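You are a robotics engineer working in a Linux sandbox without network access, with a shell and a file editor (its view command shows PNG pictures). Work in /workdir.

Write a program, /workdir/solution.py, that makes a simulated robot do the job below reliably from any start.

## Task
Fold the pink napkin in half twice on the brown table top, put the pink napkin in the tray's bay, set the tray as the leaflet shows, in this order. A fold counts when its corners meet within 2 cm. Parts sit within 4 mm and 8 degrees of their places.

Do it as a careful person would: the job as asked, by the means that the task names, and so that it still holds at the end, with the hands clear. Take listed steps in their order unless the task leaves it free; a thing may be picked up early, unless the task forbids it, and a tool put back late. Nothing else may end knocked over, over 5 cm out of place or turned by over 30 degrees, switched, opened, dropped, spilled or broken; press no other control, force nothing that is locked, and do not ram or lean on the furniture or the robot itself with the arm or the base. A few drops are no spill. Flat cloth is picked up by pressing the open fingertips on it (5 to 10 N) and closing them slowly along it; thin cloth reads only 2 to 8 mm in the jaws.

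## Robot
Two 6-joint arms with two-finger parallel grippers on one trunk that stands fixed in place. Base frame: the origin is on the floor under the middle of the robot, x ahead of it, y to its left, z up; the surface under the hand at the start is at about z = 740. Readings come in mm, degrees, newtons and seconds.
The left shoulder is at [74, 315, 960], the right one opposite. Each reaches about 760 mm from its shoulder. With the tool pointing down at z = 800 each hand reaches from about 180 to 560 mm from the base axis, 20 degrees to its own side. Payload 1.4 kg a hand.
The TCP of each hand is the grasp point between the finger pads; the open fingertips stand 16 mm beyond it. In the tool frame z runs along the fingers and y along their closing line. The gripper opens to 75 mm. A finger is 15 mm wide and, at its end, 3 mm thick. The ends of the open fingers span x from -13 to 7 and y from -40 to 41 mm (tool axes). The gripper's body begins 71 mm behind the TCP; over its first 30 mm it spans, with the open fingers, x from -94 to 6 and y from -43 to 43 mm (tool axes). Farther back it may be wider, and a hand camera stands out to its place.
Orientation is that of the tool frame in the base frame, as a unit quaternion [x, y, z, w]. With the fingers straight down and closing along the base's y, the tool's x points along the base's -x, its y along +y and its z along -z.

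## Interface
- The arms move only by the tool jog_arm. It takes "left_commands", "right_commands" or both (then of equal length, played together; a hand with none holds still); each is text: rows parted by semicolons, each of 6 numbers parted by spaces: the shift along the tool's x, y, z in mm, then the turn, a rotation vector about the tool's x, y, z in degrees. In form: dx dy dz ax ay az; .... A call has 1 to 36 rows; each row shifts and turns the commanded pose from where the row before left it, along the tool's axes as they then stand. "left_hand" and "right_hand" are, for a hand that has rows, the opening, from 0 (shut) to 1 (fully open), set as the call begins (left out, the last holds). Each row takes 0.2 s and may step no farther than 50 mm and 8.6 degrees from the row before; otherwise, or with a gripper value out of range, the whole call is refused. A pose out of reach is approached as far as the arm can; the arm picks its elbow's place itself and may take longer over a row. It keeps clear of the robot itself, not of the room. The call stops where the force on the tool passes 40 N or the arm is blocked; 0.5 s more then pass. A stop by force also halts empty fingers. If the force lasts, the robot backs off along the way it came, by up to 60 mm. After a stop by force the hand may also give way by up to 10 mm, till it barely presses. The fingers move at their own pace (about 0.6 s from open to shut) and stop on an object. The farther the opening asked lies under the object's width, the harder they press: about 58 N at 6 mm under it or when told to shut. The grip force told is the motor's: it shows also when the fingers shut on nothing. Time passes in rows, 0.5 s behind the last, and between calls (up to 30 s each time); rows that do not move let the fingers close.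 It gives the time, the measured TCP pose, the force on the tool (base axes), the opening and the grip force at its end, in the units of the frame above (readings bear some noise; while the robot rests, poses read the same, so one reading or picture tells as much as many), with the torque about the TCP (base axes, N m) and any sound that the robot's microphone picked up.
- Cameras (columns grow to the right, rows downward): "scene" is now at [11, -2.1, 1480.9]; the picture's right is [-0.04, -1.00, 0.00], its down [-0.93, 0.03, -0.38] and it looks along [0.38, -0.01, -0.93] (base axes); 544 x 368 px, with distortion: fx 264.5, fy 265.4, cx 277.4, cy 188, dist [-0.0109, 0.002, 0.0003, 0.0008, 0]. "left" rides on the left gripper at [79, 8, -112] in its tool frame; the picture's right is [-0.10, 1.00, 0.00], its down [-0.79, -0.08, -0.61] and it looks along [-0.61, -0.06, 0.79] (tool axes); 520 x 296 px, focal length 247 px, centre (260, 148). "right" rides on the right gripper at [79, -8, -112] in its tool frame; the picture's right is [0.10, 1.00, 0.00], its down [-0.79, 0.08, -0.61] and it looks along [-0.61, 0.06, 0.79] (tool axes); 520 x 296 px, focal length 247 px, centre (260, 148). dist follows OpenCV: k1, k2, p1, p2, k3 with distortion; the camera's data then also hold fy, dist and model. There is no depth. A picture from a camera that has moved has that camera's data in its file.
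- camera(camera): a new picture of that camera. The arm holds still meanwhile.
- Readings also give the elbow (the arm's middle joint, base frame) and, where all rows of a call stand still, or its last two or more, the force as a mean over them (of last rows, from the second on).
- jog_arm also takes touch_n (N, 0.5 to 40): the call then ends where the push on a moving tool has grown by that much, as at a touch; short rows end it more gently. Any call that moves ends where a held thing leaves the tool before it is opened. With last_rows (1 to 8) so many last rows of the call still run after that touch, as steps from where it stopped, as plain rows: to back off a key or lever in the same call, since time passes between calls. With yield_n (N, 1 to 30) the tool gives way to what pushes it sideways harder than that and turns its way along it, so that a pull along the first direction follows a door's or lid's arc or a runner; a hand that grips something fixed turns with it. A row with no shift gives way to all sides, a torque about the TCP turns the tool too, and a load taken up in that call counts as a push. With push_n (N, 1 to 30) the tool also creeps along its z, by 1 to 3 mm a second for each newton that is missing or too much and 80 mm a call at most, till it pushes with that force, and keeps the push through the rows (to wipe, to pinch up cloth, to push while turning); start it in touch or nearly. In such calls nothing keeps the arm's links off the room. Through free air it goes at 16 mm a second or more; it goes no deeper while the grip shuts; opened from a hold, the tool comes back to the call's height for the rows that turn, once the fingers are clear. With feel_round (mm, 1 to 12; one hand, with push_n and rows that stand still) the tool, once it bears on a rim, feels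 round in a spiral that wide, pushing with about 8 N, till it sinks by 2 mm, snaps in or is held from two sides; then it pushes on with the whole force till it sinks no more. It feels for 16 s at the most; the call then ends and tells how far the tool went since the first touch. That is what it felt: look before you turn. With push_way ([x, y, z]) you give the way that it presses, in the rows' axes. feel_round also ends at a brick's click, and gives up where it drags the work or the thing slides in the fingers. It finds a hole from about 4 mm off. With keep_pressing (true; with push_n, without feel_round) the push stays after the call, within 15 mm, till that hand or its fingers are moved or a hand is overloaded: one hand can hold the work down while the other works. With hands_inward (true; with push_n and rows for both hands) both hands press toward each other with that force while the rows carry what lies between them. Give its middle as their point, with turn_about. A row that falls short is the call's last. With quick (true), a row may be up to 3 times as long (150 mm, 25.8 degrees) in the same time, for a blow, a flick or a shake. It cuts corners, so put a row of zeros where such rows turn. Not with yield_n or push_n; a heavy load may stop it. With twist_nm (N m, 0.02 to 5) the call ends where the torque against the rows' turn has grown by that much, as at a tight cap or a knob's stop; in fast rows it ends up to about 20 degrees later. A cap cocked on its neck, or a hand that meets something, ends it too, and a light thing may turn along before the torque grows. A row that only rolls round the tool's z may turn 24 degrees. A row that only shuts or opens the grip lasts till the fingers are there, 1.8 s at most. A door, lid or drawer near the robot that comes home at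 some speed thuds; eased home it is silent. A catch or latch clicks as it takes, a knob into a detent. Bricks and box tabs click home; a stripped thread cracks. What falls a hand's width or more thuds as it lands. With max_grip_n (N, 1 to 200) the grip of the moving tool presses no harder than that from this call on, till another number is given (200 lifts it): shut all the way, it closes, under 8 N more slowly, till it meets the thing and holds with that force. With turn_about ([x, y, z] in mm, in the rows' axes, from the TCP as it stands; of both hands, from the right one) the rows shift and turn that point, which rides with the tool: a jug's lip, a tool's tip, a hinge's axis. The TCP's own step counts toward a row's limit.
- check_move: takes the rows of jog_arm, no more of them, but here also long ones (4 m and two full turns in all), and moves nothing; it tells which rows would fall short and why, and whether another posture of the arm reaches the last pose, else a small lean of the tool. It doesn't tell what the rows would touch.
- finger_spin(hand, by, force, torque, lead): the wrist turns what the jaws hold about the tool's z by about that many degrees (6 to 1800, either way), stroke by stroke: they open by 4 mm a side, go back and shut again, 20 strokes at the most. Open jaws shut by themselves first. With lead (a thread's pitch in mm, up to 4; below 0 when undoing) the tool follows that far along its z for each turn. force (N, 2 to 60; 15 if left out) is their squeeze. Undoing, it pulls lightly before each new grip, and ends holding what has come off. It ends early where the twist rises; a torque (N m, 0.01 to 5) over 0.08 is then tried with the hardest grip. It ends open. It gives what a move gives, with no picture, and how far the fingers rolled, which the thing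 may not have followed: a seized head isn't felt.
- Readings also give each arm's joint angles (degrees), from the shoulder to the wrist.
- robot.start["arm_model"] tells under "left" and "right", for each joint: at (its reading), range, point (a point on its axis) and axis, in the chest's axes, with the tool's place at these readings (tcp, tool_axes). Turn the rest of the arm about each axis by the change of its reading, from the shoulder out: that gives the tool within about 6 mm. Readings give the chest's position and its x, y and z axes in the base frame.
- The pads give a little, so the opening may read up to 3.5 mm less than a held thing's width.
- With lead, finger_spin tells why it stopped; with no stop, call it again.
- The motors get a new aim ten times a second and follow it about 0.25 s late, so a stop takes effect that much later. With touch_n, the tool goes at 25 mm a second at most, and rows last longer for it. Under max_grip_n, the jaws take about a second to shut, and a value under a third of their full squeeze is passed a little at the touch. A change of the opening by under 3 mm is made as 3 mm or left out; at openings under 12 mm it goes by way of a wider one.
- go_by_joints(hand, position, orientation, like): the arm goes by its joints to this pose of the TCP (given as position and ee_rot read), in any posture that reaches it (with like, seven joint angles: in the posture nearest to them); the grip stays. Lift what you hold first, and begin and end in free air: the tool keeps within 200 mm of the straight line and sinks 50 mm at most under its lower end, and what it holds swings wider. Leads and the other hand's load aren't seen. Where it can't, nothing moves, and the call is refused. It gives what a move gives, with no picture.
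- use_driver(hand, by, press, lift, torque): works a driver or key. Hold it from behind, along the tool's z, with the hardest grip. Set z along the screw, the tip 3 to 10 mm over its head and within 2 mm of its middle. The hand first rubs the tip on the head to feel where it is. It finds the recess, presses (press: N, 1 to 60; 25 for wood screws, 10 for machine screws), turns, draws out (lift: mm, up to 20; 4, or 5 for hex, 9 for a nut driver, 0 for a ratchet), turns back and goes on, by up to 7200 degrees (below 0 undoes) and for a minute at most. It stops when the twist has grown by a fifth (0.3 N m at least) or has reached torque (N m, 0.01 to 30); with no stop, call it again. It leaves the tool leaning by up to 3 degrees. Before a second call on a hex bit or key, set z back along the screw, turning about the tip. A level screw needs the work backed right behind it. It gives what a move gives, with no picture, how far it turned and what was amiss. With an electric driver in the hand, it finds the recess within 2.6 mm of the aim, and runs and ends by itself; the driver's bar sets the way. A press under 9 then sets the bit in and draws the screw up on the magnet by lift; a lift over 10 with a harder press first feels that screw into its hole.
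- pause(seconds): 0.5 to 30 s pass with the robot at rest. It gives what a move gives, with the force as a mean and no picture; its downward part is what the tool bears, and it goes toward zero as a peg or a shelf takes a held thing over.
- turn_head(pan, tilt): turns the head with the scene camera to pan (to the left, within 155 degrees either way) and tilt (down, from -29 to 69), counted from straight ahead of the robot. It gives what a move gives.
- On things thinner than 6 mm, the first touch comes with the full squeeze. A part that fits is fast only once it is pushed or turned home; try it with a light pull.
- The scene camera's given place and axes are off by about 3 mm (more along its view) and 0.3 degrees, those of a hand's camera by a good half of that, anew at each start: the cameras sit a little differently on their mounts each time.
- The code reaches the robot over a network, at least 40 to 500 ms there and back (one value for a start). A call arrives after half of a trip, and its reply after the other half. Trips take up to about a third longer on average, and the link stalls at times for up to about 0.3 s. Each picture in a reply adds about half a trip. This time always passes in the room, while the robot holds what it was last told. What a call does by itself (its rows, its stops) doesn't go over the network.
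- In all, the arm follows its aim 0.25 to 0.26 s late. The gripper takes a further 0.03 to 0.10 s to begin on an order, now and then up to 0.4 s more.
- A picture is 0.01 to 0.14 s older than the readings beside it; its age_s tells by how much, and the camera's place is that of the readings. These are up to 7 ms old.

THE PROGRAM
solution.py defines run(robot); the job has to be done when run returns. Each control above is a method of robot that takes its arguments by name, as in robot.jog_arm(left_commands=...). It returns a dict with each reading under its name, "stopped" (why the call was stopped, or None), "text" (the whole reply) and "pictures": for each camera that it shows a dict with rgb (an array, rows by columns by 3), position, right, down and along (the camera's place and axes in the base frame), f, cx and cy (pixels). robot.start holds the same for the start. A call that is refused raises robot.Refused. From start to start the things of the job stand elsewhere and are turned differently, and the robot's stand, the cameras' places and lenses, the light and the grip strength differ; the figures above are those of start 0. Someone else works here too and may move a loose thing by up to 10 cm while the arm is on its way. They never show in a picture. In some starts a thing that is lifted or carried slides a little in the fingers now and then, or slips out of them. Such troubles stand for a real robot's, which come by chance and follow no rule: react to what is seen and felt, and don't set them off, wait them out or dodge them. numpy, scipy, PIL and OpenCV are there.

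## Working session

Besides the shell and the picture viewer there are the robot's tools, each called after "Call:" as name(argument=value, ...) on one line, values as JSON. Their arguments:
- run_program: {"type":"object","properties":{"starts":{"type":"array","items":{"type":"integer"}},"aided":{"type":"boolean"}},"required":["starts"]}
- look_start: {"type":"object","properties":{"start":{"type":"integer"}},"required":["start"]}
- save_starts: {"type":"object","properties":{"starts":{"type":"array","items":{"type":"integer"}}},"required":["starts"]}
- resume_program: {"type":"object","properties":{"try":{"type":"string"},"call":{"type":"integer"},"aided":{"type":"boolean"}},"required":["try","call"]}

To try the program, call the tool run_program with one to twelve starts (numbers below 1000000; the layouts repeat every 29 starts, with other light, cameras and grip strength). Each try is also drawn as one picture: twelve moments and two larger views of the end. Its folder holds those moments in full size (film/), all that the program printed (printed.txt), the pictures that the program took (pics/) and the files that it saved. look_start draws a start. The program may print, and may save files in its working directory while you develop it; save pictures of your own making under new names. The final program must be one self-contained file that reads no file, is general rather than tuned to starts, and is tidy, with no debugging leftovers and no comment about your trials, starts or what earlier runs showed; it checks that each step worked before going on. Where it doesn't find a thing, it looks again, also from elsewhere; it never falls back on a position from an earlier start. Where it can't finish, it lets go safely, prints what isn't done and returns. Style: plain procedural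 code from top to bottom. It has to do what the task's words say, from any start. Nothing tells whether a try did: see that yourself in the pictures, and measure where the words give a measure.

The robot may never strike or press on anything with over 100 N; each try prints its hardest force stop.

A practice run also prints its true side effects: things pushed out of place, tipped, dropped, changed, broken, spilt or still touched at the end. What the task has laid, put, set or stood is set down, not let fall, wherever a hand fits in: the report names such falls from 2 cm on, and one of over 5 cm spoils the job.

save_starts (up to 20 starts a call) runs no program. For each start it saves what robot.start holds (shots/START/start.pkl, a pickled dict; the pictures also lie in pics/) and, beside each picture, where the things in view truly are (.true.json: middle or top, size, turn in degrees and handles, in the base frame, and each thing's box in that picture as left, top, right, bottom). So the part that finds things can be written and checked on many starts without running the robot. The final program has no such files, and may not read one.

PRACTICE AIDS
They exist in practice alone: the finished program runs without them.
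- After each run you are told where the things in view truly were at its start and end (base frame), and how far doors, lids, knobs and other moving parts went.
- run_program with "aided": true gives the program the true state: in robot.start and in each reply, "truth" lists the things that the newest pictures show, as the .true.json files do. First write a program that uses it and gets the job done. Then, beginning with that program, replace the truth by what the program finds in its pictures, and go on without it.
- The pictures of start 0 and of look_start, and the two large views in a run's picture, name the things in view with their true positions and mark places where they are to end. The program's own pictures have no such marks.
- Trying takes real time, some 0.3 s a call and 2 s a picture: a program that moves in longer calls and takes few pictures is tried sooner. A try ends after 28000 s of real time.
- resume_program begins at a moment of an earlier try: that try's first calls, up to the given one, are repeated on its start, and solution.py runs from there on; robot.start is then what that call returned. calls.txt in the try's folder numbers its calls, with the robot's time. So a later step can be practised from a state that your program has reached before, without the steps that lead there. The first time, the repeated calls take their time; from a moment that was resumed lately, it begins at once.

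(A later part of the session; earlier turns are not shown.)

```bash
cd /workdir/dev; cat src/50_parts.py
```

```text
# ---------------------------------------------------------------- planning a grip

# How a thing is held: heights on its axis, angles of the hand to that axis, and how far toward the
# fingertips it sits, each with the best first. The second table serves to stand a lying thing up,
# the third to move it as it lies.
HOLDS = {'flute': ((58, 50, 66, 78), (35, 40, 30, 45, 20, 50, 60, 10), (0,)),
         'sleeve': ((42, 36), (30, 20, 40, 10, 0, 48, 55, 62), (0, 8)),
         'bottle': ((156,), (20, 10, 30, 0, 40, 50, 60, 70), (0,)),
         'vase': ((45, 36), (35, 45, 25, 15, 0, 55), (0,)),
         'rose': ((106,), (55, 50, 60, 65), (6,))}
RAISING = {'flute': ((60, 72), (50, 58, 42), (0,)), 'sleeve': ((28,), (50, 42, 58), (0,)),
           'bottle': ((72, 86), (62, 70, 54), (0,)), 'vase': ((38,), (50, 57, 42), (2,)),
           'rose': HOLDS['rose']}
SQUARE_ON = (88, -88, 103, -73, 73, -103, 118, -58, 58, -118, 133, -43, 43, -133)
ACROSS = {'flute': ((58, 72, 44), SQUARE_ON, (0,)), 'sleeve': ((22,), SQUARE_ON, (0,)),
          'bottle': ((62, 80), SQUARE_ON, (0,)), 'vase': ((30,), SQUARE_ON, (3,)),
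          'rose': ((62, 48, 30), (83, -83, 98, -68, 68, -98, 113, -53, 53, -113, 125, -40, 40, -125), (9,))}
SPINS = turn(Z, np.arange(0, 360, 10))
BACK_OFF = 85.0
HOVER = 17.0


def girth(kind, grip):
    """The opening with which the fingers hold a thing."""
    if kind == 'rose':
        return 30.0 if grip[2, 3] > 95 else 2 * radius_at(kind, 0)
    return 2 * radius_at(kind, grip[2, 3] + np.linspace(-12, 40 * abs(grip[2, 2]), 14)).max()


def grip_pose(height, angle, out):
    """The tool's pose in the frame of the thing that it holds."""
    return tool_pose([0, 0, height], 0, angle) @ shift([4, 0, -out])


def rim_shows(poses, load, middle, radius):
    """What share of a hole's rim the hand's camera sees from each pose, past its load and all else."""
    rim, shares = middle + radius * level(np.arange(0, 360, 15)), []
    for pose in poses:
        rays = carried(inv(pose), rim) - CAMERA
        seen = in_sight(Record(pose=pose @ shift(CAMERA)), rim + UP, also=[Record(kind=load.kind, pose=pose @ load.pose)])
        shares.append((seen & (np.arctan2(-rays[:, 0], rays[:, 2]) > np.radians(7.5))).mean())
    return np.array(shares)


def best_poses(hand, thing, poses, grip, width, rises):
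    """Tool poses for this grip on a thing at any of these poses, with their ratings and rooms."""
    tools = (poses[:, None] @ SPINS @ grip).reshape(-1, 4, 4)
    order = np.repeat(np.arange(len(poses)), len(SPINS))
    ends = tools, raised(tools, rises[-1]), tools @ shift([0, 0, -BACK_OFF])
    slack = np.min([leeway(hand, end) for end in ends], 0)
    usable = (slack > 3) & (tools[:, 2, 2] < -0.2) & (abs(tools[:, 2, 1]) < 0.35)
    tools, order, slack = tools[usable], order[usable], slack[usable]
    ways = [tools @ shift([0, 0, -back]) for back in (0, 25, 55, BACK_OFF)]
    ways += [raised(tools, rise) for rise in rises]
    room = clearance(hand, np.array(ways), width, but=[thing], table=13, fittings=10,
                     other=parking_pose(OTHER[hand])).min(0)
    twist = abs(joints_for(hand, tools)[:, 4:] - [90, 0]).sum(1)
    rating = np.minimum(room, 12) + 0.2 * np.minimum(room, 25) + 0.3 * np.minimum(slack, 12)
    return tools, rating - 0.02 * twist - 0.1 * order - 20 * abs(tools[:, 2, 1]), room


def plan_move(hand, thing, goals, holds, rise=25, hole=None):
    """The grip, and the tool poses at which to take a thing and to set it down at one of the goals."""
    plans = []
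    for choice in product(*map(enumerate, holds[thing.kind])):
        ranks, hold = np.transpose(choice)
        grip = grip_pose(*hold)
        load = Record(kind=thing.kind, pose=inv(grip))
        held = load_balls(load)
        if held[held[:, 0] > -100, 2].min() < -67 or not len(goals):
            continue
        for spare in (24, 13):
            width = min(girth(thing.kind, grip) + spare, JAWS)
            takes, rating, room = best_poses(hand, thing, thing.pose[None], grip, width, [25])
            if room.max(initial=0) > 9:
                break
        if room.max(initial=0) < 3:
            continue
        puts, put_rating, put_room = best_poses(hand, thing, goals, grip, girth(thing.kind, grip) + 8, [rise / 2, rise])
        if put_room.max(initial=0) > 1:
            if hole:
                shows = rim_shows(raised(puts, 20 + HOVER), load, place_of(goals[0]) + 20 * UP, hole)
                put_rating += 30 * np.minimum(shows, 0.4)
            plans.append(Record(hand=hand, grip=grip, width=width, take=takes[rating.argmax()],
                                goal=puts[put_rating.argmax()] @ inv(grip), room=room[rating.argmax()],
                                score=rating.max() + put_rating.max() - ranks @ [1.5, 1, 4] + 0.1 * spare))
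    return max(plans, key=lambda plan: plan.score, default=None)


def free_spots(thing, around, reach=100):
    """Places on the table near a point that are clear of everything else, the best first."""
    spots = cells(around[:2] - reach, around[:2] + reach, 25).reshape(-1, 3)
    gaps = [gap_to_edge(spots) + 20, gap_to_fittings(spots + 10 * UP)]
    gaps += [gap_to_thing(other, spots + 10 * UP) for other in WORLD.things if other is not thing]
    room = np.min(gaps, 0)
    stretch = np.maximum(spots[:, 0] - 560, 0)
    order = (norm(spots[:, :2] - around[:2], axis=1) + 1.5 * stretch - 5 * np.minimum(room, 90)).argsort()
    return spots[order][room[order] > 68]


def lying_poses(thing, spots):
    return np.array([lying_pose(thing.kind, spot, yaw) for spot in spots for yaw in range(0, 360, 30)])


def relay_point():
    """Where both hands reach."""
    return np.array([max(WORLD.table[0] - TABLE_HALF[0] + 120, 400), WORLD.tray[1, 3] + 270, TABLE])


# ---------------------------------------------------------------- taking and setting down

def load_pose(hand):
    return tool(hand) @ ARM[hand].load.pose


def foot(hand):
    return place_of(load_pose(hand))


def move_load(hand, poses, **options):
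    follow({hand: np.array(poses) @ inv(ARM[hand].load.pose)}, free=False, **options)


def lower(hand, aim, drop, lag=4.5):
    """Let the tool down in small steps, in line with a pose, until it lags because something bears it."""
    height, lags = tool(hand)[2, 3], []
    while height > aim[2, 3] - drop:
        height -= 2.5
        follow({hand: [raised(aim, height - aim[2, 3])]}, free=False, onward=True)
        lags.append(tool(hand)[2, 3] - height)
        if lags[-1] > min(lags) + lag:
            break
    dbg('  lags', np.array(lags))  # DEV


def take(thing, plan):
    """Look at a thing from close by, take it and lift it a little."""
    hand, arm, before = plan.hand, ARM[plan.hand], thing.pose
    show_plan(thing, plan)  # DEV
    reach_for(hand, plan.take @ shift([0, 0, -BACK_OFF]), 3, max_grip_n=60, **{hand + '_hand': plan.width / JAWS})
    agree, thing.shown = refit([look(hand)], thing), np.inf
    dbg('confirm %.2f' % agree, place_of(thing.pose - before))  # DEV
    if agree < 0.3:
        raise Mishap('the %s is not where it was' % thing.kind)
    grip = thing.pose @ inv(before) @ plan.take
    lowest = carried(grip, hand_balls(plan.width)[:, :3])[:, 2].min() - TABLE - ground_at(place_of(grip)[None])[0]
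    grip = raised(grip, max(0, 1 - lowest))
    glide(hand, grip @ shift([0, 0, -24]), 12, within=2)
    if thing.kind == 'rose' and lowest < 5:
        glide(hand, raised(grip, 6), 5)
        lower(hand, grip, 14)
        follow({hand: [raised(tool(hand), 1)]}, free=False)
    else:
        glide(hand, grip, 5, free=upright(thing))
    open_to(hand, 0, 9)
    width = girth(thing.kind, plan.grip)
    dbg('gripped', arm.width, 'of', width)  # DEV
    if not max(2, width - 9) < arm.width < width + 6:
        raise Mishap('the fingers have missed the %s' % thing.kind)
    held = inv(tool(hand)) @ thing.pose @ inv(before) @ plan.take @ inv(plan.grip)
    held[1, 3] -= place_of(held @ shift([0, 0, plan.grip[2, 3]]))[1]
    arm.load = Record(kind=thing.kind, pose=held, thing=thing, width=arm.width)
    forget(thing)
    lifted = raised(tool(hand), 18)
    glide(hand, lifted, 5)
    settle({hand: lifted}, 4)


def fit_load(hand, views):
    """See how the load sits in the hand. It may slide between the pads and swing about their middle."""
    load, held = ARM[hand].load, load_pose(hand)
    pivot = tool(hand) @ turn(Y, np.degrees(np.arctan2(load.pose[0, 2], load.pose[2, 2])))
    fits = []
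    for swing, slide in ((0, 0), (0, -14), (14, 0), (-14, 0), (28, 0), (-28, 0)):
        start = nudged(held, pivot, np.array([0, 0, slide, 0, swing, 0]))
        pose, agree = fit_thing(views, load, start, [2.5, 1.2, 5, 1, 4, 1], pivot)
        fits.append((np.nan_to_num(agree) - 0.1 * bool(fits), pose))
        if fits[-1][0] > 0.5:
            break
    agree, pose = max(fits, key=lambda fit: fit[0])
    dbg('  load %.2f' % agree, len(fits), place_of(pose - held), 'tilt', np.degrees(np.arcsin(pose[:2, 2])))  # DEV
    if agree > 0.3:
        load.pose = inv(tool(hand)) @ pose


def let_go(hand, spare=10):
    """Open the fingers a little and draw them back."""
    arm = ARM[hand]
    open_to(hand, arm.width + spare, 5)
    backs = tool(hand) @ shift(np.arange(8, BACK_OFF + 4, 8)[:, None] * -UP)
    follow({hand: eased(hand, backs) if leeway(hand, backs).min() < 1 else backs}, free=False)
    renew_aim(hand)


def release(hand, pose, seat=None):
    """Leave the load at a pose and make sure that it stays there."""
    thing, ARM[hand].load = ARM[hand].load.thing, None
    follow({hand: [tool(hand)]}, free=False)
    thing.pose, thing.shown = pose, np.inf
    WORLD.things.append(thing)
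    let_go(hand)
    view = look(hand)
    agree = refit([view], thing)
    tell_left(thing, pose, agree, seat)  # DEV
    if agree < 0.3 and seat is None:
        raise Mishap('the %s has not stayed where it was put' % thing.kind)
    thing.shown = 0
    if seat is not None:
        thing.pose, thing.seat = pose, seat


def set_down(hand, goal):
    load = ARM[hand].load
    reach_for(hand, raised(goal, 16) @ inv(load.pose), 3)
    fit_load(hand, [look(hand)])
    glide(hand, raised(goal, 6) @ inv(load.pose), 3.5, free=False)
    lower(hand, goal @ inv(load.pose), 14)
    release(hand, goal)


def move_thing(thing, plan):
    take(thing, plan)
    set_down(plan.hand, plan.goal)


def plan_aside(thing, spots):
    """A plan to move a thing to one of these spots, standing or lying as it does."""
    if upright(thing):
        return plan_move('left', thing, shift(spots[:12]), HOLDS)
    return plan_move('left', thing, lying_poses(thing, spots[:12:2]), ACROSS)


def plan_closer(thing):
    """A plan to stand a thing, or else to lay it, where the right hand can take it."""
    spots = free_spots(thing, relay_point() - (0 if upright(thing) else np.array([30, 20, 0])))
    hands = sorted(SIDE, key=lambda hand: norm(middle_of(thing) - root(hand)))
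    for hand in hands * (thing.kind != 'rose'):
        plan = plan_move(hand, thing, shift(spots[:3]), HOLDS if upright(thing) else RAISING)
        if plan:
            return plan
    if upright(thing):
        return None
    grip, goals = grip_pose(*(values[0] for values in RAISING[thing.kind])), lying_poses(thing, spots[:12:2])
    rated = np.array([best_poses('right', thing, goal[None], grip, 60, [25])[1].max(initial=0) for goal in goals])
    choices = [goals[np.argsort(-rated)[:min(14, (rated > 10).sum())]]]
    if norm((middle_of(thing) - relay_point())[:2]) > 100:
        choices.append(goals)
    return next(filter(None, (plan_move(hand, thing, goals, ACROSS) for goals in choices for hand in hands)), None)


def free_of_neighbour(thing):
    """Move the neighbour away that keeps the hands from a thing."""
    things = WORLD.things
    neighbours = [other for other in loose_things() if other is not thing and other.kind != 'block']
    for other in sorted(neighbours, key=lambda other: norm(middle_of(other) - middle_of(thing)))[:3]:
        forget(other)
        helps, WORLD.things = plan_closer(thing), things
        spots = free_spots(other, middle_of(other), 250)
        spots = spots[np.minimum(norm(spots - middle_of(thing), axis=1), norm(spots - relay_point(), axis=1)) > 170]
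        plan = helps and plan_aside(other, spots)
        if plan:
            return move_thing(other, plan)
    raise Mishap('no hand can take the %s' % thing.kind)


def clear_around_napkin(margin):
    """Move the parts that lie on the napkin, or stand this close beside it, farther off."""
    for _ in range(6):
        near, depth, width = napkin_frame(find_napkin())

        def gap(points):
            return gap_to_box(near, [-200, -width / 2, -99], [max(depth, 300) + 25, width / 2, 300], points)

        close = [thing for thing in loose_things() if thing.kind != 'block'
                 and gap(surface_points(thing)).min() < margin + {'rose': 12, 'bottle': 40}.get(thing.kind, 0)]
        for thing in sorted(close, key=lambda thing: (not upright(thing), gap(middle_of(thing)))):
            spots = free_spots(thing, middle_of(thing), 400)
            plan = plan_aside(thing, spots[(gap(spots) > margin + 85 + 30 * (thing.kind == 'bottle')) & (carried(inv(near), spots)[:, Y] > 0)])
            if plan:
                move_thing(thing, plan)
                break
        else:
            return


# ---------------------------------------------------------------- setting the tray

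# The leaflet's steps: the thing, its hole, how high over the hole's floor it rests and enters,
# and by how much its rounded foot looks farther off than it is.
STEPS = [Record(kind=kind, hole=hole, rest=rest, rim=rim, beyond=beyond) for kind, hole, rest, rim, beyond in (
    ('sleeve', 'sleeve', 0, 20, 2.1), ('bottle', 'sleeve', 4, 44, 0), ('vase', 'vase', 0, 20, 1.3),
    ('rose', 'vase', 14, 84, 0), ('flute', 'left flute', 0, 20, 1.2), ('flute', 'right flute', 0, 20, 1.2))]


def seat_pose(step, height):
    return WORLD.tray @ shift([HOLE_X, HOLES[step.hole][0], TRAY_FLOOR + height])


def sighting(view, point, across, along):
    """A point with the weight that a picture gives it: more across the line of sight than along it."""
    ray = unit(point - place_of(view.pose))
    return point, (np.eye(3) - np.outer(ray, ray)) / across ** 2 + np.outer(ray, ray) / along ** 2


def fuse(sightings):
    return np.linalg.solve(sum(weight for _, weight in sightings), sum(weight @ point for point, weight in sightings))


def without_load(view, lift=0.0):
    return hide(view, [Record(kind=ARM['right'].load.kind, pose=raised(load_pose('right'), lift))])


def see_hole(step, mouth):
    """Fit the right hand's load and find its hole, in one picture. Also gives how much of the rim shows.

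    The rim is masked while the load is fitted, or it would pass for the load's foot.
    """
    view, radius = look('right'), HOLES[step.hole][1]
    rail = hide(view, WORLD.things)
    point, share = find_hole(without_load(rail, 10), mouth, radius)
    rim = covered(view, point + radius * level(np.arange(0, 360, 12)[:, None] + [0, 12]), 2)
    view.hidden = view.hidden | (rim & ~without_load(rail, 10).hidden & (share > 0.14))
    fit_load('right', [view])
    point, share = find_hole(without_load(rail), mouth, radius)
    dbg('  hole %.2f' % share, point - mouth)  # DEV
    return sighting(view, point, 0.4, 50), share


def sight_hole(step, mouth, seen):
    """A list with the best sighting of a hole so far. Where too little of it shows, look from aside."""
    sight, share = see_hole(step, mouth)
    if share > 0.3 or (seen and share > 0.14 and norm(sight[0] - mouth) < 5):
        return [sight]
    if seen:
        return seen
    load, start = ARM['right'].load, raised(tool('right'), mouth[2] + HOVER - foot('right')[2])
    offsets = np.array(list(product((0, 15, 28), (-36, -22, 22, 36), (0, 14))))
    poses = shift(offsets @ turn(Z, heading(start[:3, 2]))[:3, :3].T) @ start
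    room = clearance('right', poses, load.width, load, table=13)
    rating = rim_shows(poses, load, mouth, HOLES[step.hole][1]) - 0.002 * norm(offsets, axis=1)
    sights = [(share, sight)]
    for pose in poses[room > 4][np.argsort(-rating[room > 4])[:2]]:
        glide('right', pose, 8)
        sights.append(see_hole(step, mouth)[::-1])
        glide('right', start, 8)
        if sights[-1][0] > 0.3:
            break
    share, sight = max(sights, key=lambda entry: entry[0])
    if share < 0.14:
        raise Mishap('the place for the %s is not to be seen' % step.kind)
    return [sight]


def sight_holder(step, mouth, seen):
    """A list with the best sighting so far of the mouth of the sleeve or the vase.

    The left hand looks on from the side. The load in its picture tells how the two arms differ.
    """
    load, views = ARM['right'].load, [look('right'), look('left')]
    view, holder = views[1], next(thing for thing in WORLD.things if thing.kind == step.hole)
    view.hidden |= covered(view, [carried(tool('right'), np.array(list(product((-22, 22), repeat=3))))])
    pose, agree = fit_thing([view], load, load_pose('right'), [6, 6, 6, 2, 4, 2], tool('right'))
    dbg('  watch %.2f' % agree, place_of(pose) - foot('right'))  # DEV
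    if not agree > 0.3:
        fit_load('right', views[:1])
        return seen
    offset = place_of(tool('right') - pose @ inv(load.pose))
    view.pose = shift(offset) @ view.pose
    fit_load('right', views)
    fits = [fit_thing([without_load(view)], holder, shift(guess - step.rim * UP), [6, 6, 5, 0.7, 0.7, 0.7], shift(guess))
            for guess in (mouth, place_of(seat_pose(step, step.rim)) + offset)]
    pose, agree = max(fits, key=lambda fit: np.nan_to_num(fit[1]))
    dbg('  holder %.2f' % agree, place_of(pose @ shift(step.rim * UP)) - mouth)  # DEV
    return [sighting(view, place_of(pose @ shift(step.rim * UP)), 0.4, 6)] if agree > 0.22 else seen


def run_up(goal, lead):
    """The joints stick, so come down on a pose from above, again and again until it is met.

    lead is how far the command has to lie beside the goal; gives what it has become.
    """
    for attempt in range(5):
        aim = shift(lead) @ goal
        move_load('right', [*line(load_pose('right'), raised(aim, 26), 10), *line(raised(aim, 26), aim, 4.5)])
        miss = foot('right') - place_of(goal)
        dbg('  run up', miss)  # DEV
        if norm(miss[:2]) < 1.0 + 0.15 * attempt:
            break
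        lead = lead - miss * [1, 1, 0.4] * (0.9 if attempt == 0 else 0.6)
    return lead


def wobble(aim, angle):
    """Rock the load round on its foot under a light push, so that it works its way into a hole."""
    centre = raised(aim, foot('right')[2] - aim[2, 3])
    swings = np.interp(np.arange(28), [-1, 3, 18, 27], [0, angle, angle, 0])[:, None] * level(45 * np.arange(28))
    ARM['right'].push = -2 * UP
    move_load('right', nudged(centre, centre, np.c_[0 * swings, swings]))
    ARM['right'].push = np.zeros(3)


def sink_in(step, mouth, aim):
    """Let the load down into a mouth, as long as it makes headway. Gives whether it is home."""
    for _ in range(3):
        lower('right', aim @ inv(ARM['right'].load.pose), step.rim - step.rest + 12)
        tell_depth('low', step, mouth, aim)  # DEV
        depth = mouth[2] - foot('right')[2]
        if depth > 0.75 * (step.rim - step.rest) + 3 * (step.kind == 'bottle'):
            return True
        wobble(aim, np.degrees(1.6 / radius_at(step.kind, 10)) * (step.kind != 'rose'))
        tell_depth('wob', step, mouth, aim)  # DEV
        if mouth[2] - foot('right')[2] < depth + 2:
            break
    return False


def roomy_spin(step, mouth, spin):
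    """This spin of the load, or the nearest other one, at which the hand has room all the way in."""
    load, way = ARM['right'].load, shift(mouth + np.outer((step.rest - step.rim, 0, HOVER), UP))
    for change in (0, 10, -10, 20, -20, 30, -30):
        room = clearance('right', way @ turn(Z, spin + change) @ inv(load.pose), load.width, table=13, fittings=12)
        if room.min() > (0 if change else -4):
            return spin + change
    raise Mishap('the %s has swung too far in the fingers' % step.kind)


def insert(step, spin):
    """Put the right hand's load into its place, turned about its own axis by spin."""
    load, into_rail = ARM['right'].load, step.kind in step.hole
    mouth = place_of(seat_pose(step, step.rim))
    known, seen, felt, lead, tries = [(mouth, np.eye(3) / 7 ** 2)], [], [], np.zeros(3), 0

    def over(point, height):
        return shift(point + height * UP) @ turn(Z, spin) @ inv(load.pose)

    reach_for('right', over(mouth, HOVER + 3), 3)
    for attempt in range(9):
        if not into_rail and (attempt == 0 or not seen):
            peek('left', mouth + 10 * UP, (0, -25, 25)[attempt % 3], 45, distance=270, room=35, slant=22)
        seen = (sight_hole if into_rail else sight_holder)(step, mouth, seen)
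        mouth, ahead = fuse(known + seen + felt), level(heading(tool('right')[:3, 2]))
        tell_aim(step, mouth, ahead)  # DEV
        spin, before = roomy_spin(step, mouth, spin), spin
        ready = spin == before and (seen or attempt > 1)
        if ready and into_rail and (not felt or attempt == 5):
            glide('right', over(mouth - 10 * ahead, 9), 4, free=False)
            lower('right', over(mouth - 10 * ahead, 0), 22, lag=7.5)
            tell_depth('touch', step, mouth)  # DEV
            felt = [(foot('right'), np.outer(UP, UP) / 0.3 ** 2)]
            mouth = fuse(known + seen + felt)
        elif ready:
            # The left camera tells least along its line of sight, so that is where to search.
            search_way = level(heading(mouth - place_of(tool('left')))) * (not into_rail)
            aim = shift(mouth + step.beyond * ahead + (0, 4, -4, 8, -8)[tries % 5] * search_way) @ turn(Z, spin)
            lead, tries = run_up(raised(aim, 7), lead), tries + 1
            if sink_in(step, mouth, shift(lead) @ aim):
                seat = seat_pose(step, step.rest)
                return release('right', seat, inv(WORLD.tray) @ seat)
        glide('right', raised(tool('right'), mouth[2] + HOVER - foot('right')[2]), 5, free=False)
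        glide('right', over(mouth, HOVER), 5, within=4)
    raise Mishap('the %s does not go in' % step.kind)


def set_part(step):
    for _ in range(6):
        survey()
        loose = [thing for thing in loose_things() if thing.kind == step.kind]
        if not loose:
            raise Mishap('the %s is not to be seen' % step.kind)
        thing = min(loose, key=lambda thing: thing.pose[1, 3])
        if thing.pose[1, 3] < relay_point()[1] + 120 and upright(thing) != (step.kind == 'rose'):
            plan = plan_move('right', thing, seat_pose(step, step.rest)[None], HOLDS, step.rim - step.rest + 40,
                             HOLES[step.hole][1] if step.kind in step.hole else None)
            if plan and plan.room > 7:
                take(thing, plan)
                return insert(step, heading(plan.goal[:3, 0]))
        plan = plan_closer(thing)
        if plan:
            move_thing(thing, plan)
        else:
            free_of_neighbour(thing)
    raise Mishap('the right hand cannot take the %s' % step.kind)
```

```bash
cd /workdir/dev; cat devwrap.py; sed -n '/into the bay/,$p' src_070/40_napkin.py; grep -n -A22 '^def scoop(' src_070/40_napkin.py; cat st.py off.py
```

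```text
# ================= DEV
import pickle, time, copy, traceback
np.set_printoptions(precision=1,suppress=True,linewidth=170)
class Stop(Exception): pass
STOP=99;START=None
LOG=[];TRUTH={};LASTT=[]
class Proxy:
    def __init__(s,r):
        s.r=r;s.start=r.start;s.Refused=r.Refused;s.n=0;s.note('start',{},dict(r.start))
    def note(s,name,kw,r):
        r={k:v for k,v in r.items()}
        if 'clock' in r: s.last=r
        if r.get('truth'): LASTT[:]=r['truth']
        for t in r.get('truth') or []:
            k=t['name'].split()[-1];c=t.get('centre',t.get('top'))
            if k=='flute':
                ks=[q for q in ('flute','flute2') if q in TRUTH]
                d=[norm(np.subtract(TRUTH[q]['centre'],c)) for q in ks]
                k=ks[int(np.argmin(d))] if d and (min(d)<60 or len(d)==2) else ('flute2' if d else 'flute')
            TRUTH[k]=t
        LOG.append((name,kw,r,copy.deepcopy(ARM)))
    def __getattr__(s,name):
        def f(**kw):
            s.n+=1
            try: r=getattr(s.r,name)(**kw)
            except s.Refused as e:
                s.n-=1;LOG.append((name,kw,{'refused':str(e)},None));dbg('REFUSED',name,str(e)[:150]);raise
            s.note(name,kw,r)
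            if r.get('stopped'): dbg('STOPPED',r['stopped'],{k:v for k,v in kw.items() if 'comm' not in k})
            return r
        return f
DBG=[]
def dbg(*a):
    DBG.append('#%d t%.0f '%(WORLD.robot.n,WORLD.robot.last['clock'])+' '.join(('%.1f'%x if isinstance(x,float) else str(x)) for x in a))
def checkpoint(tag):
    if START is not None and isinstance(tag,int) and tag<=START: return
    w={k:v for k,v in vars(WORLD).items() if k!='robot'}
    pickle.dump((WORLD.robot.n,ARM,w,TRUTH),open('ck_%s.pkl'%tag,'wb'));dbg('CHECKPOINT',tag)
    if tag in (1,2,3,4,10): r4('NAP%d'%tag)
    if tag==STOP: look('scene');raise Stop()
def truth_world():
    WORLD.things=[]
    for k,t in TRUTH.items():
        kind=k.rstrip('2');c=np.array(t.get('centre',t.get('top')))
        if kind in PROFILE:
            WORLD.things.append(Record(kind=kind,pose=shift(c)@turn(Z,t['yaw'])@turn(Y,t['tilt'])@shift([0,0,-height_of(kind)/2])))
        if kind=='tray': WORLD.tray=shift([*c[:2],TABLE])@turn(Z,t['yaw']+90)
        if kind=='leaflet': WORLD.leaflet=shift([*c[:2],TABLE])@turn(Z,t['yaw']+90)@shift([-96,0,0])
_run=globals().get('run')
def run(robot):
    WORLD.robot=Proxy(robot)
    if START is not None:
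        global get_ready,persist
        _persist=persist;n=[0]
        def get_ready(): restore()
        def persist(a,*k):
            n[0]+=1
            if n[0]>START: return _persist(a,*k)
    try: (globals().get('body') or _run)(WORLD.robot)
    except Stop: pass
    except Exception: dbg('EXC',*[l.strip()[:110] for l in traceback.format_exc().split('\n') if l.strip() and not set(l.strip())<=set('~^')][-3:])
    finally:
        pickle.dump(LOG,open('log.pkl','wb'));open('dbg.txt','w').write('\n'.join(DBG)+'\n')
LAYOUT={(603,378):0,(278,215):1,(583,229):2,(562,297):3,(503,307):4,(424,164):5,(528,261):6,(493,328):7,(749,272):8,(621,155):9,(356,279):10,(326,409):11,(502,239):12,(342,347):13,(661,153):14,(300,249):15,(758,259):16,(437,183):17,(525,255):18,(363,192):19,(657,259):20,(432,391):21,(733,363):22,(296,235):23,(618,318):24,(591,390):25,(444,197):26,(335,436):27,(672,304):28}
def layout():
    c=TRUTH['bottle']['centre'][:2];return LAYOUT[min(LAYOUT,key=lambda k:norm(np.subtract(k,c)))]
def nap(tag=''):
    t=TRUTH['napkin'];c=np.array(t['own_corners']);dbg(tag,'NAP',c.astype(int).tolist(),'top',t['top_z'],'open',t['lies_open']);return c
def restore():
    import base64
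    st=WORLD.robot.start;cks=[pickle.loads(base64.b64decode(c)) for c in CK]
    n,arm,w,t=min(cks,key=lambda c:sum(norm(place_of(chain(h,c[1][h].joints)[-1])-st[h+'_position']) for h in SIDE) if 'left_position' in st else 0)
    for a in arm.values():
        pass
    ARM.update(arm);vars(WORLD).update(w);TRUTH.update(t);WORLD.robot.n=n
def gaps(tag=''):
    T=nap(tag);d=norm(T[:,None,:2]-T[None,:,:2],axis=-1);dbg('GAPS',d[np.triu_indices(4,1)].round())
def C(): return np.array(TRUTH['napkin']['own_corners']) if AIDED() else np.zeros((4,3))
def r4(tag):
    if not AIDED(): return dbg(tag,[ARM[h].width for h in SIDE])
    c=C();r=c-c[0];d=norm(c[:,None]-c[None],axis=-1)
    s=('c3',r[3].astype(int),'c1',r[1].astype(int),'c2-c1',(c[2]-c[1]).astype(int)) if d.max()>100 else ('x',r[:,0].astype(int),'y',r[:,1].astype(int),'z',r[:,2].astype(int),'MAX',d.max())
    dbg(tag,'c0',c[0].astype(int),*s,'top',TRUTH['napkin']['top_z']-740,[ARM[h].width for h in SIDE])

def true_c(kind,near):
    c=[t for t in LASTT if t['name'].split()[-1]==kind]
    return min(c,key=lambda t:norm(np.subtract(t['centre'],near))) if c else None
def tell_left(thing,pose,agree,seat):
    t=true_c(thing.kind,middle_of(thing)) if AIDED() else None
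    o=['left',thing.kind,'%.2f'%agree,I(place_of(thing.pose-pose))]
    if t is not None: o+=['true',I(np.array(t['centre'])-middle_of(Record(kind=thing.kind,pose=pose))),'t%d'%t['tilt']]
    dbg(*o)
def AIDED(): return bool(TRUTH)
def tell_things():
    o=[]
    for t in WORLD.things:
        if t.seat is None:
            c=middle_of(t);d=min([norm((np.array(u['centre'])-c)[:2]) for k,u in TRUTH.items() if k.rstrip('2')==t.kind],default=-1)
            o.append('%s%s %d/%d %s'%(t.kind[:2],'' if upright(t) else '_',100*t.score,100*t.agree,('%d'%d if d<9 else '!!%d'%d)))
    dbg(len(WORLD.things),' | '.join(o))
def show_plan(thing,p):
    dbg('plan',p.hand,thing.kind,'h%d p%d w%d'%(p.grip[2,3],round(np.degrees(np.arccos(-p.grip[2,2]))),p.width),I(place_of(p.take)[:2]),'to',I(place_of(p.goal)[:2]),'room %d'%p.room)
def true_hole(step):
    T=TRUTH['tray'];return place_of(shift([*T['centre'][:2],TABLE])@turn(Z,T['yaw']+90)@shift([HOLE_X,HOLES[step.hole][0],8+step.rim]))
def true_rel(step):
    est=load_pose('right');h=height_of(step.kind)/2
    t=true_c(step.kind,place_of(est)+h*UP)
    if t is None: return np.full(3,99.),-1
    return np.array(t['centre'])-h*est[:3,2]-true_hole(step),t['tilt']
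def I(v): return ','.join('%d'%round(x) for x in v)
def tell_aim(step,mouth,ahead):
    if not AIDED(): return
    rel,tilt=true_rel(step);dbg('AIM err',I(foot('right')-mouth-step.beyond*ahead-rel),'t%d'%tilt)
def tell_depth(tag,step,mouth,aim=None):
    o='%s %d'%(tag,mouth[2]-foot('right')[2])
    if aim is not None: o+='[%s]'%I((foot('right')-place_of(aim))[:2])
    if AIDED() and LOOKS:
        look('right');rel,tilt=true_rel(step);o+='(%s t%d)'%(I(rel),tilt)
    dbg('D',o)
LOOKS=False
# ---------------------------------------------------------------- into the bay

BAY_X = -35.0


def drag_path(grip, goal):
    """Low over the tray's wall, so that the napkin trails flat behind its crease."""
    way = unit(place_of(goal - grip) * [1, 1, 0])
    keys = [grip, shift(36 * UP + 30 * way) @ grip, shift((36 - TRAY_FLOOR) * UP - 50 * way) @ goal, goal]
    return eased('right', lines(keys, 9))


def put_napkin_in_bay():
    """The left hand holds the napkin down while the right one scoops its crease."""
    outline = find_napkin()
    find_tray_again(look('scene'))
    frame = flat_pose(outline.mean(0), heading(WORLD.tray[:3, 0]))
    local = carried(inv(frame), outline)
    near, far = (edge_at(local, X, way) for way in (-1, 1))
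    crease = frame @ shift(sure((near + far) / 2, edge_at(local, Y, -1, near + 50, far - 50), 0))
    dbg('quarter', place_of(crease), far - near, edge_at(local, Y, 1) - edge_at(local, Y, -1))  # DEV
    anchor, grip = crease @ tip_pose([0, 114, 0], -90, 25), crease @ scoop_pose([0, 40, 0], 90, 52, 50)
    along = crease[:3, 1]
    approach('left', anchor, 0, 40)
    approach('right', shift(-56 * along) @ grip, 50, 18)
    expect_napkin(outline)
    follow({'left': line(tool('left'), raised(anchor, 4), 6)}, free=False)
    ARM['left'].push = -4 * UP
    follow({'left': [raised(anchor, 4)]}, free=False)
    grip = scoop('right', grip, 50, 56 * along, least=3.2)
    r4('scooped')  # DEV
    lift_off(['left'], 50)

    goal = WORLD.tray @ shift([BAY_X, -85, TRAY_FLOOR + 3]) @ inv(crease) @ grip @ shift([0, -19, 0])
    follow({'right': drag_path(tool('right'), goal)})
    r4('there')  # DEV
    open_to('right', 16)
    there = ARM['right'].goal
    way_out = [there, shift(14 * UP - 40 * along) @ there, shift(66 * UP - 46 * along) @ there]
    follow({'right': eased('right', lines(way_out, 6))})
    WORLD.bay_top = 36.0
308:def scoop(hand, pose, width, run_up, least=0.0):
309-    """Slide the lower finger under a crease and take it; go deeper if the fingers hold too few layers."""
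310-    pose = raised(pose, feel_table(hand, shift(-run_up) @ pose) + 2)
311-    slide_to(hand, pose)
312-    clamp(hand, raised(pose, 1), width)
313-    if ARM[hand].width < least:
314-        dbg('  again', ARM[hand].width)  # DEV
315-        open_to(hand, 12)
316-        follow({hand: line(ARM[hand].goal, pose, count=3)}, free=False, **{hand + '_hand': width / JAWS})
317-        pose = shift(10 * unit(run_up)) @ pose
318-        slide_to(hand, pose)
319-        clamp(hand, raised(pose, 1), width)
320-    return pose
321-
322-
323-def corner_of(points, near, ways):
324-    """The outermost corner of an outline near a point, looking these ways along x and y."""
325-    close = points[norm(points[:, :2] - near[:2], axis=1) < 45]
326-    if len(close) < 8:
327-        return None
328-    reach = close[:, :2] @ ways
329-    return (close[reach > reach.max() - 3].mean(0) + [*ways, 0]) * [1, 1, 0]
330-
from off import *
import glob
def state(run,n):
    "world as of call n: last checkpoint's fittings, loose things from the truth"
    log=load(run);cks=[pickle.load(open(f,'rb')) for f in glob.glob(f'../runs/{run}/ck_*.pkl')]
    m,arm,w,t=max([c for c in cks if c[0]<=n],key=lambda c:c[0]);vars(WORLD).update(w)
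    calls=[e for e in log if e[3] is not None];ARM.update(copy.deepcopy(calls[n][3]))
    r=calls[n][2];take_readings(r) if 'left_position' in r else None
    seen={}
    for e in calls[:n+1]:
        tr=e[2].get('truth') or []
        for k in set(x['name'].split()[-1] for x in tr):
            o=[x for x in tr if x['name'].split()[-1]==k]
            if k!='flute' or len(o)==2: seen[k]=o
    seated=[x for x in WORLD.things if x.seat is not None];things=list(seated)
    for k,o in seen.items():
        for x in o:
            if k in PROFILE:
                c=np.array(x.get('centre',x.get('top')))
                if any(s.kind==k and norm(middle_of(s)-c)<25 for s in seated): continue
                if any(a.load and a.load.kind==k and norm(c-place_of(tool(h)))<90 for h,a in ARM.items()): continue
                things.append(Record(kind=k,seat=None,shown=0,pose=shift(c)@turn(Z,x['yaw'])@turn(Y,x['tilt'])@shift([0,0,-height_of(k)/2])))
    WORLD.things=things
    return seen
def thing(k): return [t for t in WORLD.things if t.kind==k][0]
import sys; sys.path.insert(0,'/workdir/dev')
import lib as L, numpy as np, pickle, cv2, json, copy, time
from lib import *
from mont import mont
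from lg import shot, get
np.set_printoptions(precision=1,suppress=True,linewidth=170)
L.dbg=lambda *a: print(*[('%.1f'%x if isinstance(x,float) else x) for x in a])
class One:
    def __init__(s,r): s.r=r
    def camera(s,camera): return s.r
def load(run): return pickle.load(open(f'/workdir/runs/{run}/log.pkl','rb'))
def views(run,cam=None):
    o=[]
    for i,(name,kw,r,arm) in enumerate(load(run)):
        if name=='camera' and (cam is None or kw['camera']==cam):
            ARM.update(arm);WORLD.robot=One(r);v=look(kw['camera']);v.n=i;v.truth=r.get('truth');v.arm=arm;o.append(v)
    return o
def shotview(s,cam='scene'):
    d,th=shot(s);start_arms(d);WORLD.robot=One(d);return look(cam),th
def bgr(v,k=1): return cv2.resize(v.rgb[...,::-1].astype(np.uint8),None,fx=k,fy=k,interpolation=cv2.INTER_CUBIC)
def dots(im,px,k=1,c=(0,255,0),r=1):
    for p in np.reshape(px,(-1,2)):
        if abs(p).max()<5000: cv2.circle(im,tuple(((p+.5)*k-.5).round().astype(int).tolist()),r,c,-1)
    return im
def world_from_shot(s):
    "truth world of a saved start; hands parked"
    d,th=shot(s);start_arms(d)
    for h in SIDE: ARM[h].joints=joints_for(h,parking_pose(h))
    WORLD.things=[];nap=None
    for t in th:
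        kind=t['name'].split()[-1];c=np.array(t.get('centre',t.get('top')))
        if kind in PROFILE: WORLD.things.append(Record(kind=kind,seat=None,shown=0,pose=shift(c)@turn(Z,t['yaw'])@turn(Y,t['tilt'])@shift([0,0,-height_of(kind)/2])))
        if kind=='tray': WORLD.tray=shift([*c[:2],TABLE])@turn(Z,t['yaw']+90)
        if kind=='napkin': nap=np.array(t['own_corners'])
    lf=[t for t in th if t['name']=='leaflet']
    WORLD.leaflet=shift([*lf[0]['centre'][:2],TABLE])@turn(Z,lf[0]['yaw']+90)@shift([-96,0,0]) if lf else shift([nap[:,0].max()+25,nap[:,1].mean(),TABLE])
    WORLD.table=place_of(WORLD.tray)+[190,325,0]
    return nap
def truth_things(truth):
    o=[]
    for t in truth or []:
        kind=t['name'].split()[-1];c=np.array(t.get('centre',t.get('top')))
        if kind in PROFILE: o.append(Record(kind=kind,c=c,pose=shift(c)@turn(Z,t['yaw'])@turn(Y,t['tilt'])@shift([0,0,-height_of(kind)/2])))
        if kind=='tray': WORLD.tray=shift([*c[:2],TABLE])@turn(Z,t['yaw']+90)
    WORLD.leaflet=shift([900,0,740]);WORLD.things=o
    return o
def draw(v,t,pose,k=2,im=None,c=(0,255,0)):
    im=bgr(v,k) if im is None else im
    p,n,m=seen_outline(v,t,pose)
    return dots(im,project(v,carried(pose,p)),k,c,1) if len(p) else im
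def crop(im,v,t,pose,k,size=420):
    c=project(v,carried(pose,np.array([[0,0,height_of(t.kind)/2]])))[0]*k
    return cv2.getRectSubPix(im,(size,size),tuple(c.astype(float)))
```

```bash
cd /workdir/dev; ls ../runs | tail -14; grep -v slide ../runs/074*212/dbg.txt | cut -c1-190 | head -50; cat t57.py
```

```text
072_start180
073_start180
074_start203
074_start204
074_start206
074_start210
074_start212
074_start213
074_start215
074_start217
074_start218
074_start224
074_start225
074_start226
#5 t7 fittings [630. -96. 740.] leaf [728. -70.  -3.] 0.77 tray [ 442.5 -418.9   -0.2] 0.20 298
#20 t36 cal left 7 [ -1.   -0.3   1.   -0.8  -0.5  -3.1 -14.2   0.2  -0.4  -1.7   1.7   0.2] miss 0.57
#23 t44 survey lost
#31 t60 7 bo 53/34 6 | sl 67/47 7 | va 73/32 !!17 | bl 71/0 !!16 | fl 79/39 !!14 | fl 73/37 !!17 | ro_ 35/28 !!107
#46 t95 cal right 7 [  0.8  -0.2   0.3  -4.3   0.8  -0.6 -23.7   0.1   0.7  -2.2   1.4   0.6] miss 0.46
#46 t95 CHECKPOINT 0
#49 t102 plan left rose h59 p83 w29 347,151 to 389,426 room 15
#51 t107 confirm 0.27 [0. 0. 0.]
#51 t107 MISHAP the rose is not where it was
#58 t120 survey lost ro 0.37/inf
#66 t139 7 bo 53/34 6 | sl 67/47 7 | va 73/32 !!17 | bl 71/0 !!16 | fl 79/39 !!14 | fl 73/37 !!17 | ro_ 47/59 !!12
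#67 t139 plan left rose h69 p68 w29 384,72 to 619,337 room 13
#69 t148 confirm 0.62 [ 0.2 -2.4 -1.3]
#76 t157   lags [-0.3  0.9  1.2  3.5  5.9]
#78 t161 gripped 4.3 of 5.4
#84 t174   load 0.51 1 [ 3.2 -0.2  0.8] tilt [-84.6  -0.5]
#92 t183   lags [ 3.2  0.9 -0.3  1.  -0.7  1.6  3.9]
#97 t190 left rose 0.55 -4,5,0 true 10,-9,0 t83
#101 t194 line [355.2 -85.2  -1.8] 315.8
#101 t194 lay [549.9 -91.2  -1.8] [-14   0] 0 -301.0
#109 t211 still 124 0.1
#116 t228 pinched c0 [344  76 741] c3 [276 -14   0] c1 [ -14 -322    0] c2-c1 [281 -16   1] top 26.0 [1.8, 2.2]
#118 t236 hang c0 [270  74 971] c3 [  33   -4 -217] c1 [  -8 -313    0] c2-c1 [  15   -7 -223] top 279.0 [1.8, 2.2]
#119 t244 laid c0 [539  67 741] c3 [-212    4    0] c1 [  -9 -320    1] c2-c1 [-216    1   -1] top 32.0 [1.8, 2.2]
#126 t261 smooth [268.  268.7] -1.7
#126 t261 CHECKPOINT 1
#126 t261 NAP1 c0 [541  66 741] c3 [-214    5    0] c1 [ -11 -318    1] c2-c1 [-216    0   -1] top 17.0 [15.8, 16.2]
#129 t261 line [474.1 -95.3  -2.1] 318.5 depth 267.3
#129 t261 lay [381.  -67.9  -2.1] [-6  0] 30 220.0
#129 t261 MISHAP the left hand finds no way
#134 t264 line [474.1 -95.5  -2.1] 318.2 depth 267.2
#134 t264 lay [381.  -68.   -2.1] [-6  0] 30 220.0
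#134 t264 MISHAP the left hand finds no way
#136 t269 survey lost bo 0.51/0.51 sl 0.67/0.68 va 0.66/0.67 fl 0.76/0.76 fl 0.47/0.47 ro 0.40/0.39
#174 t348 7 bl 71/0 !!16 | bo 63/29 !!19 | sl 51/29 !!11 | va 73/36 !!15 | fl 88/30 !!14 | fl 73/36 !!16 | ro_ 54/36 !!16
#177 t348 line [474.1 -95.5  -2.1] 318.2 depth 267.3
#177 t348 lay [380.9 -68.   -2.1] [-6  0] 30 220.0
#177 t348 MISHAP the left hand finds no way
#182 t382 line [474.1 -95.6  -2.2] 318.5 depth 266.8
#182 t382 lay [381.  -68.   -2.2] [-6  0] 30 220.0
#182 t382 MISHAP the left hand finds no way
#184 t386 survey lost bo 0.53/0.53 sl 0.68/0.67 va 0.65/0.65 fl 0.77/0.77 fl 0.49/0.49 ro 0.45/0.45
#222 t464 7 bl 71/0 !!16 | bo 63/32 !!14 | sl 55/33 !!17 | va 73/37 !!16 | fl 88/34 !!14 | fl 71/37 !!15 | ro_ 55/39 !!16
#225 t464 line [474.  -95.5  -2.1] 318.2 depth 266.8
#225 t464 lay [381.  -68.   -2.1] [-6  0] 30 220.0
#225 t464 MISHAP the left hand finds no way
#230 t498 line [474.1 -95.5  -2.2] 318.3 depth 266.9
#230 t498 lay [381.  -67.9  -2.2] [-6  0] 30 220.0
#230 t498 MISHAP the left hand finds no way
#232 t502 survey lost bo 0.53/0.53 sl 0.65/0.65 va 0.65/0.65 fl 0.76/0.76 fl 0.50/0.50 ro 0.45/0.45
from off import *
from multiprocessing import Pool
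L.dbg=lambda *a:None
def put(hand,pose,width=75,load=None):
    ARM[hand].joints=joints_for(hand,pose);ARM[hand].width=width;ARM[hand].load=load
def way(hand,goal): return any(route(hand,goal,r) for r in (25,15,8))
def check(t,p,tag,rise=16):
    o=[];h=p.hand
    if not way(h,p.take@shift([0,0,-BACK_OFF])): o.append('to')
    things=WORLD.things;forget(t)
    put(h,raised(p.take,18),girth(t.kind,p.grip),Record(kind=t.kind,pose=inv(p.grip),thing=t))
    if not way(h,raised(p.goal,rise)@p.grip): o.append('carry')
    old=t.pose;t.pose=p.goal;WORLD.things=things
    put(h,p.goal@p.grip@shift([0,0,-BACK_OFF]),girth(t.kind,p.grip)+10)
    if not any(route(h,parking_pose(h),r) for r in (25,15,8,0,-8)): o.append('park')
    put(h,parking_pose(h))
    return [f'{tag} {h} {t.kind} {place_of(p.take)[:2].round()} {o}'] if o else []
def job(s):
    nap=world_from_shot(s);WORLD.bay_top=36;WORLD.surveyed=True;out=[];n=0
    for step in STEPS:
        for k in range(5):
            t=min([t for t in loose_things() if t.kind==step.kind],key=lambda t:t.pose[1,3])
            if t.pose[1,3]<relay_point()[1]+120 and upright(t)!=(step.kind=='rose'):
                p=plan_move('right',t,seat_pose(step,step.rest)[None],HOLDS,step.rim-step.rest+40,HOLES[step.hole][1] if step.kind in step.hole else None)
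                if p and p.room>7:
                    out+=check(t,p,'set',step.rim-step.rest+20);t.seat=np.eye(4);n+=1;break
            p=plan_closer(t)
            if not p: out.append('noplan '+t.kind);t.seat=np.eye(4);t.pose=seat_pose(step,step.rest);break
            out+=check(t,p,'closer');n+=1
        else: out.append('loop '+t.kind);t.seat=np.eye(4);t.pose=seat_pose(step,step.rest)
    return s,n,out
with Pool(int(sys.argv[1])) as P:
    for r in P.imap(job,range(29)): print(*r,flush=True)
```

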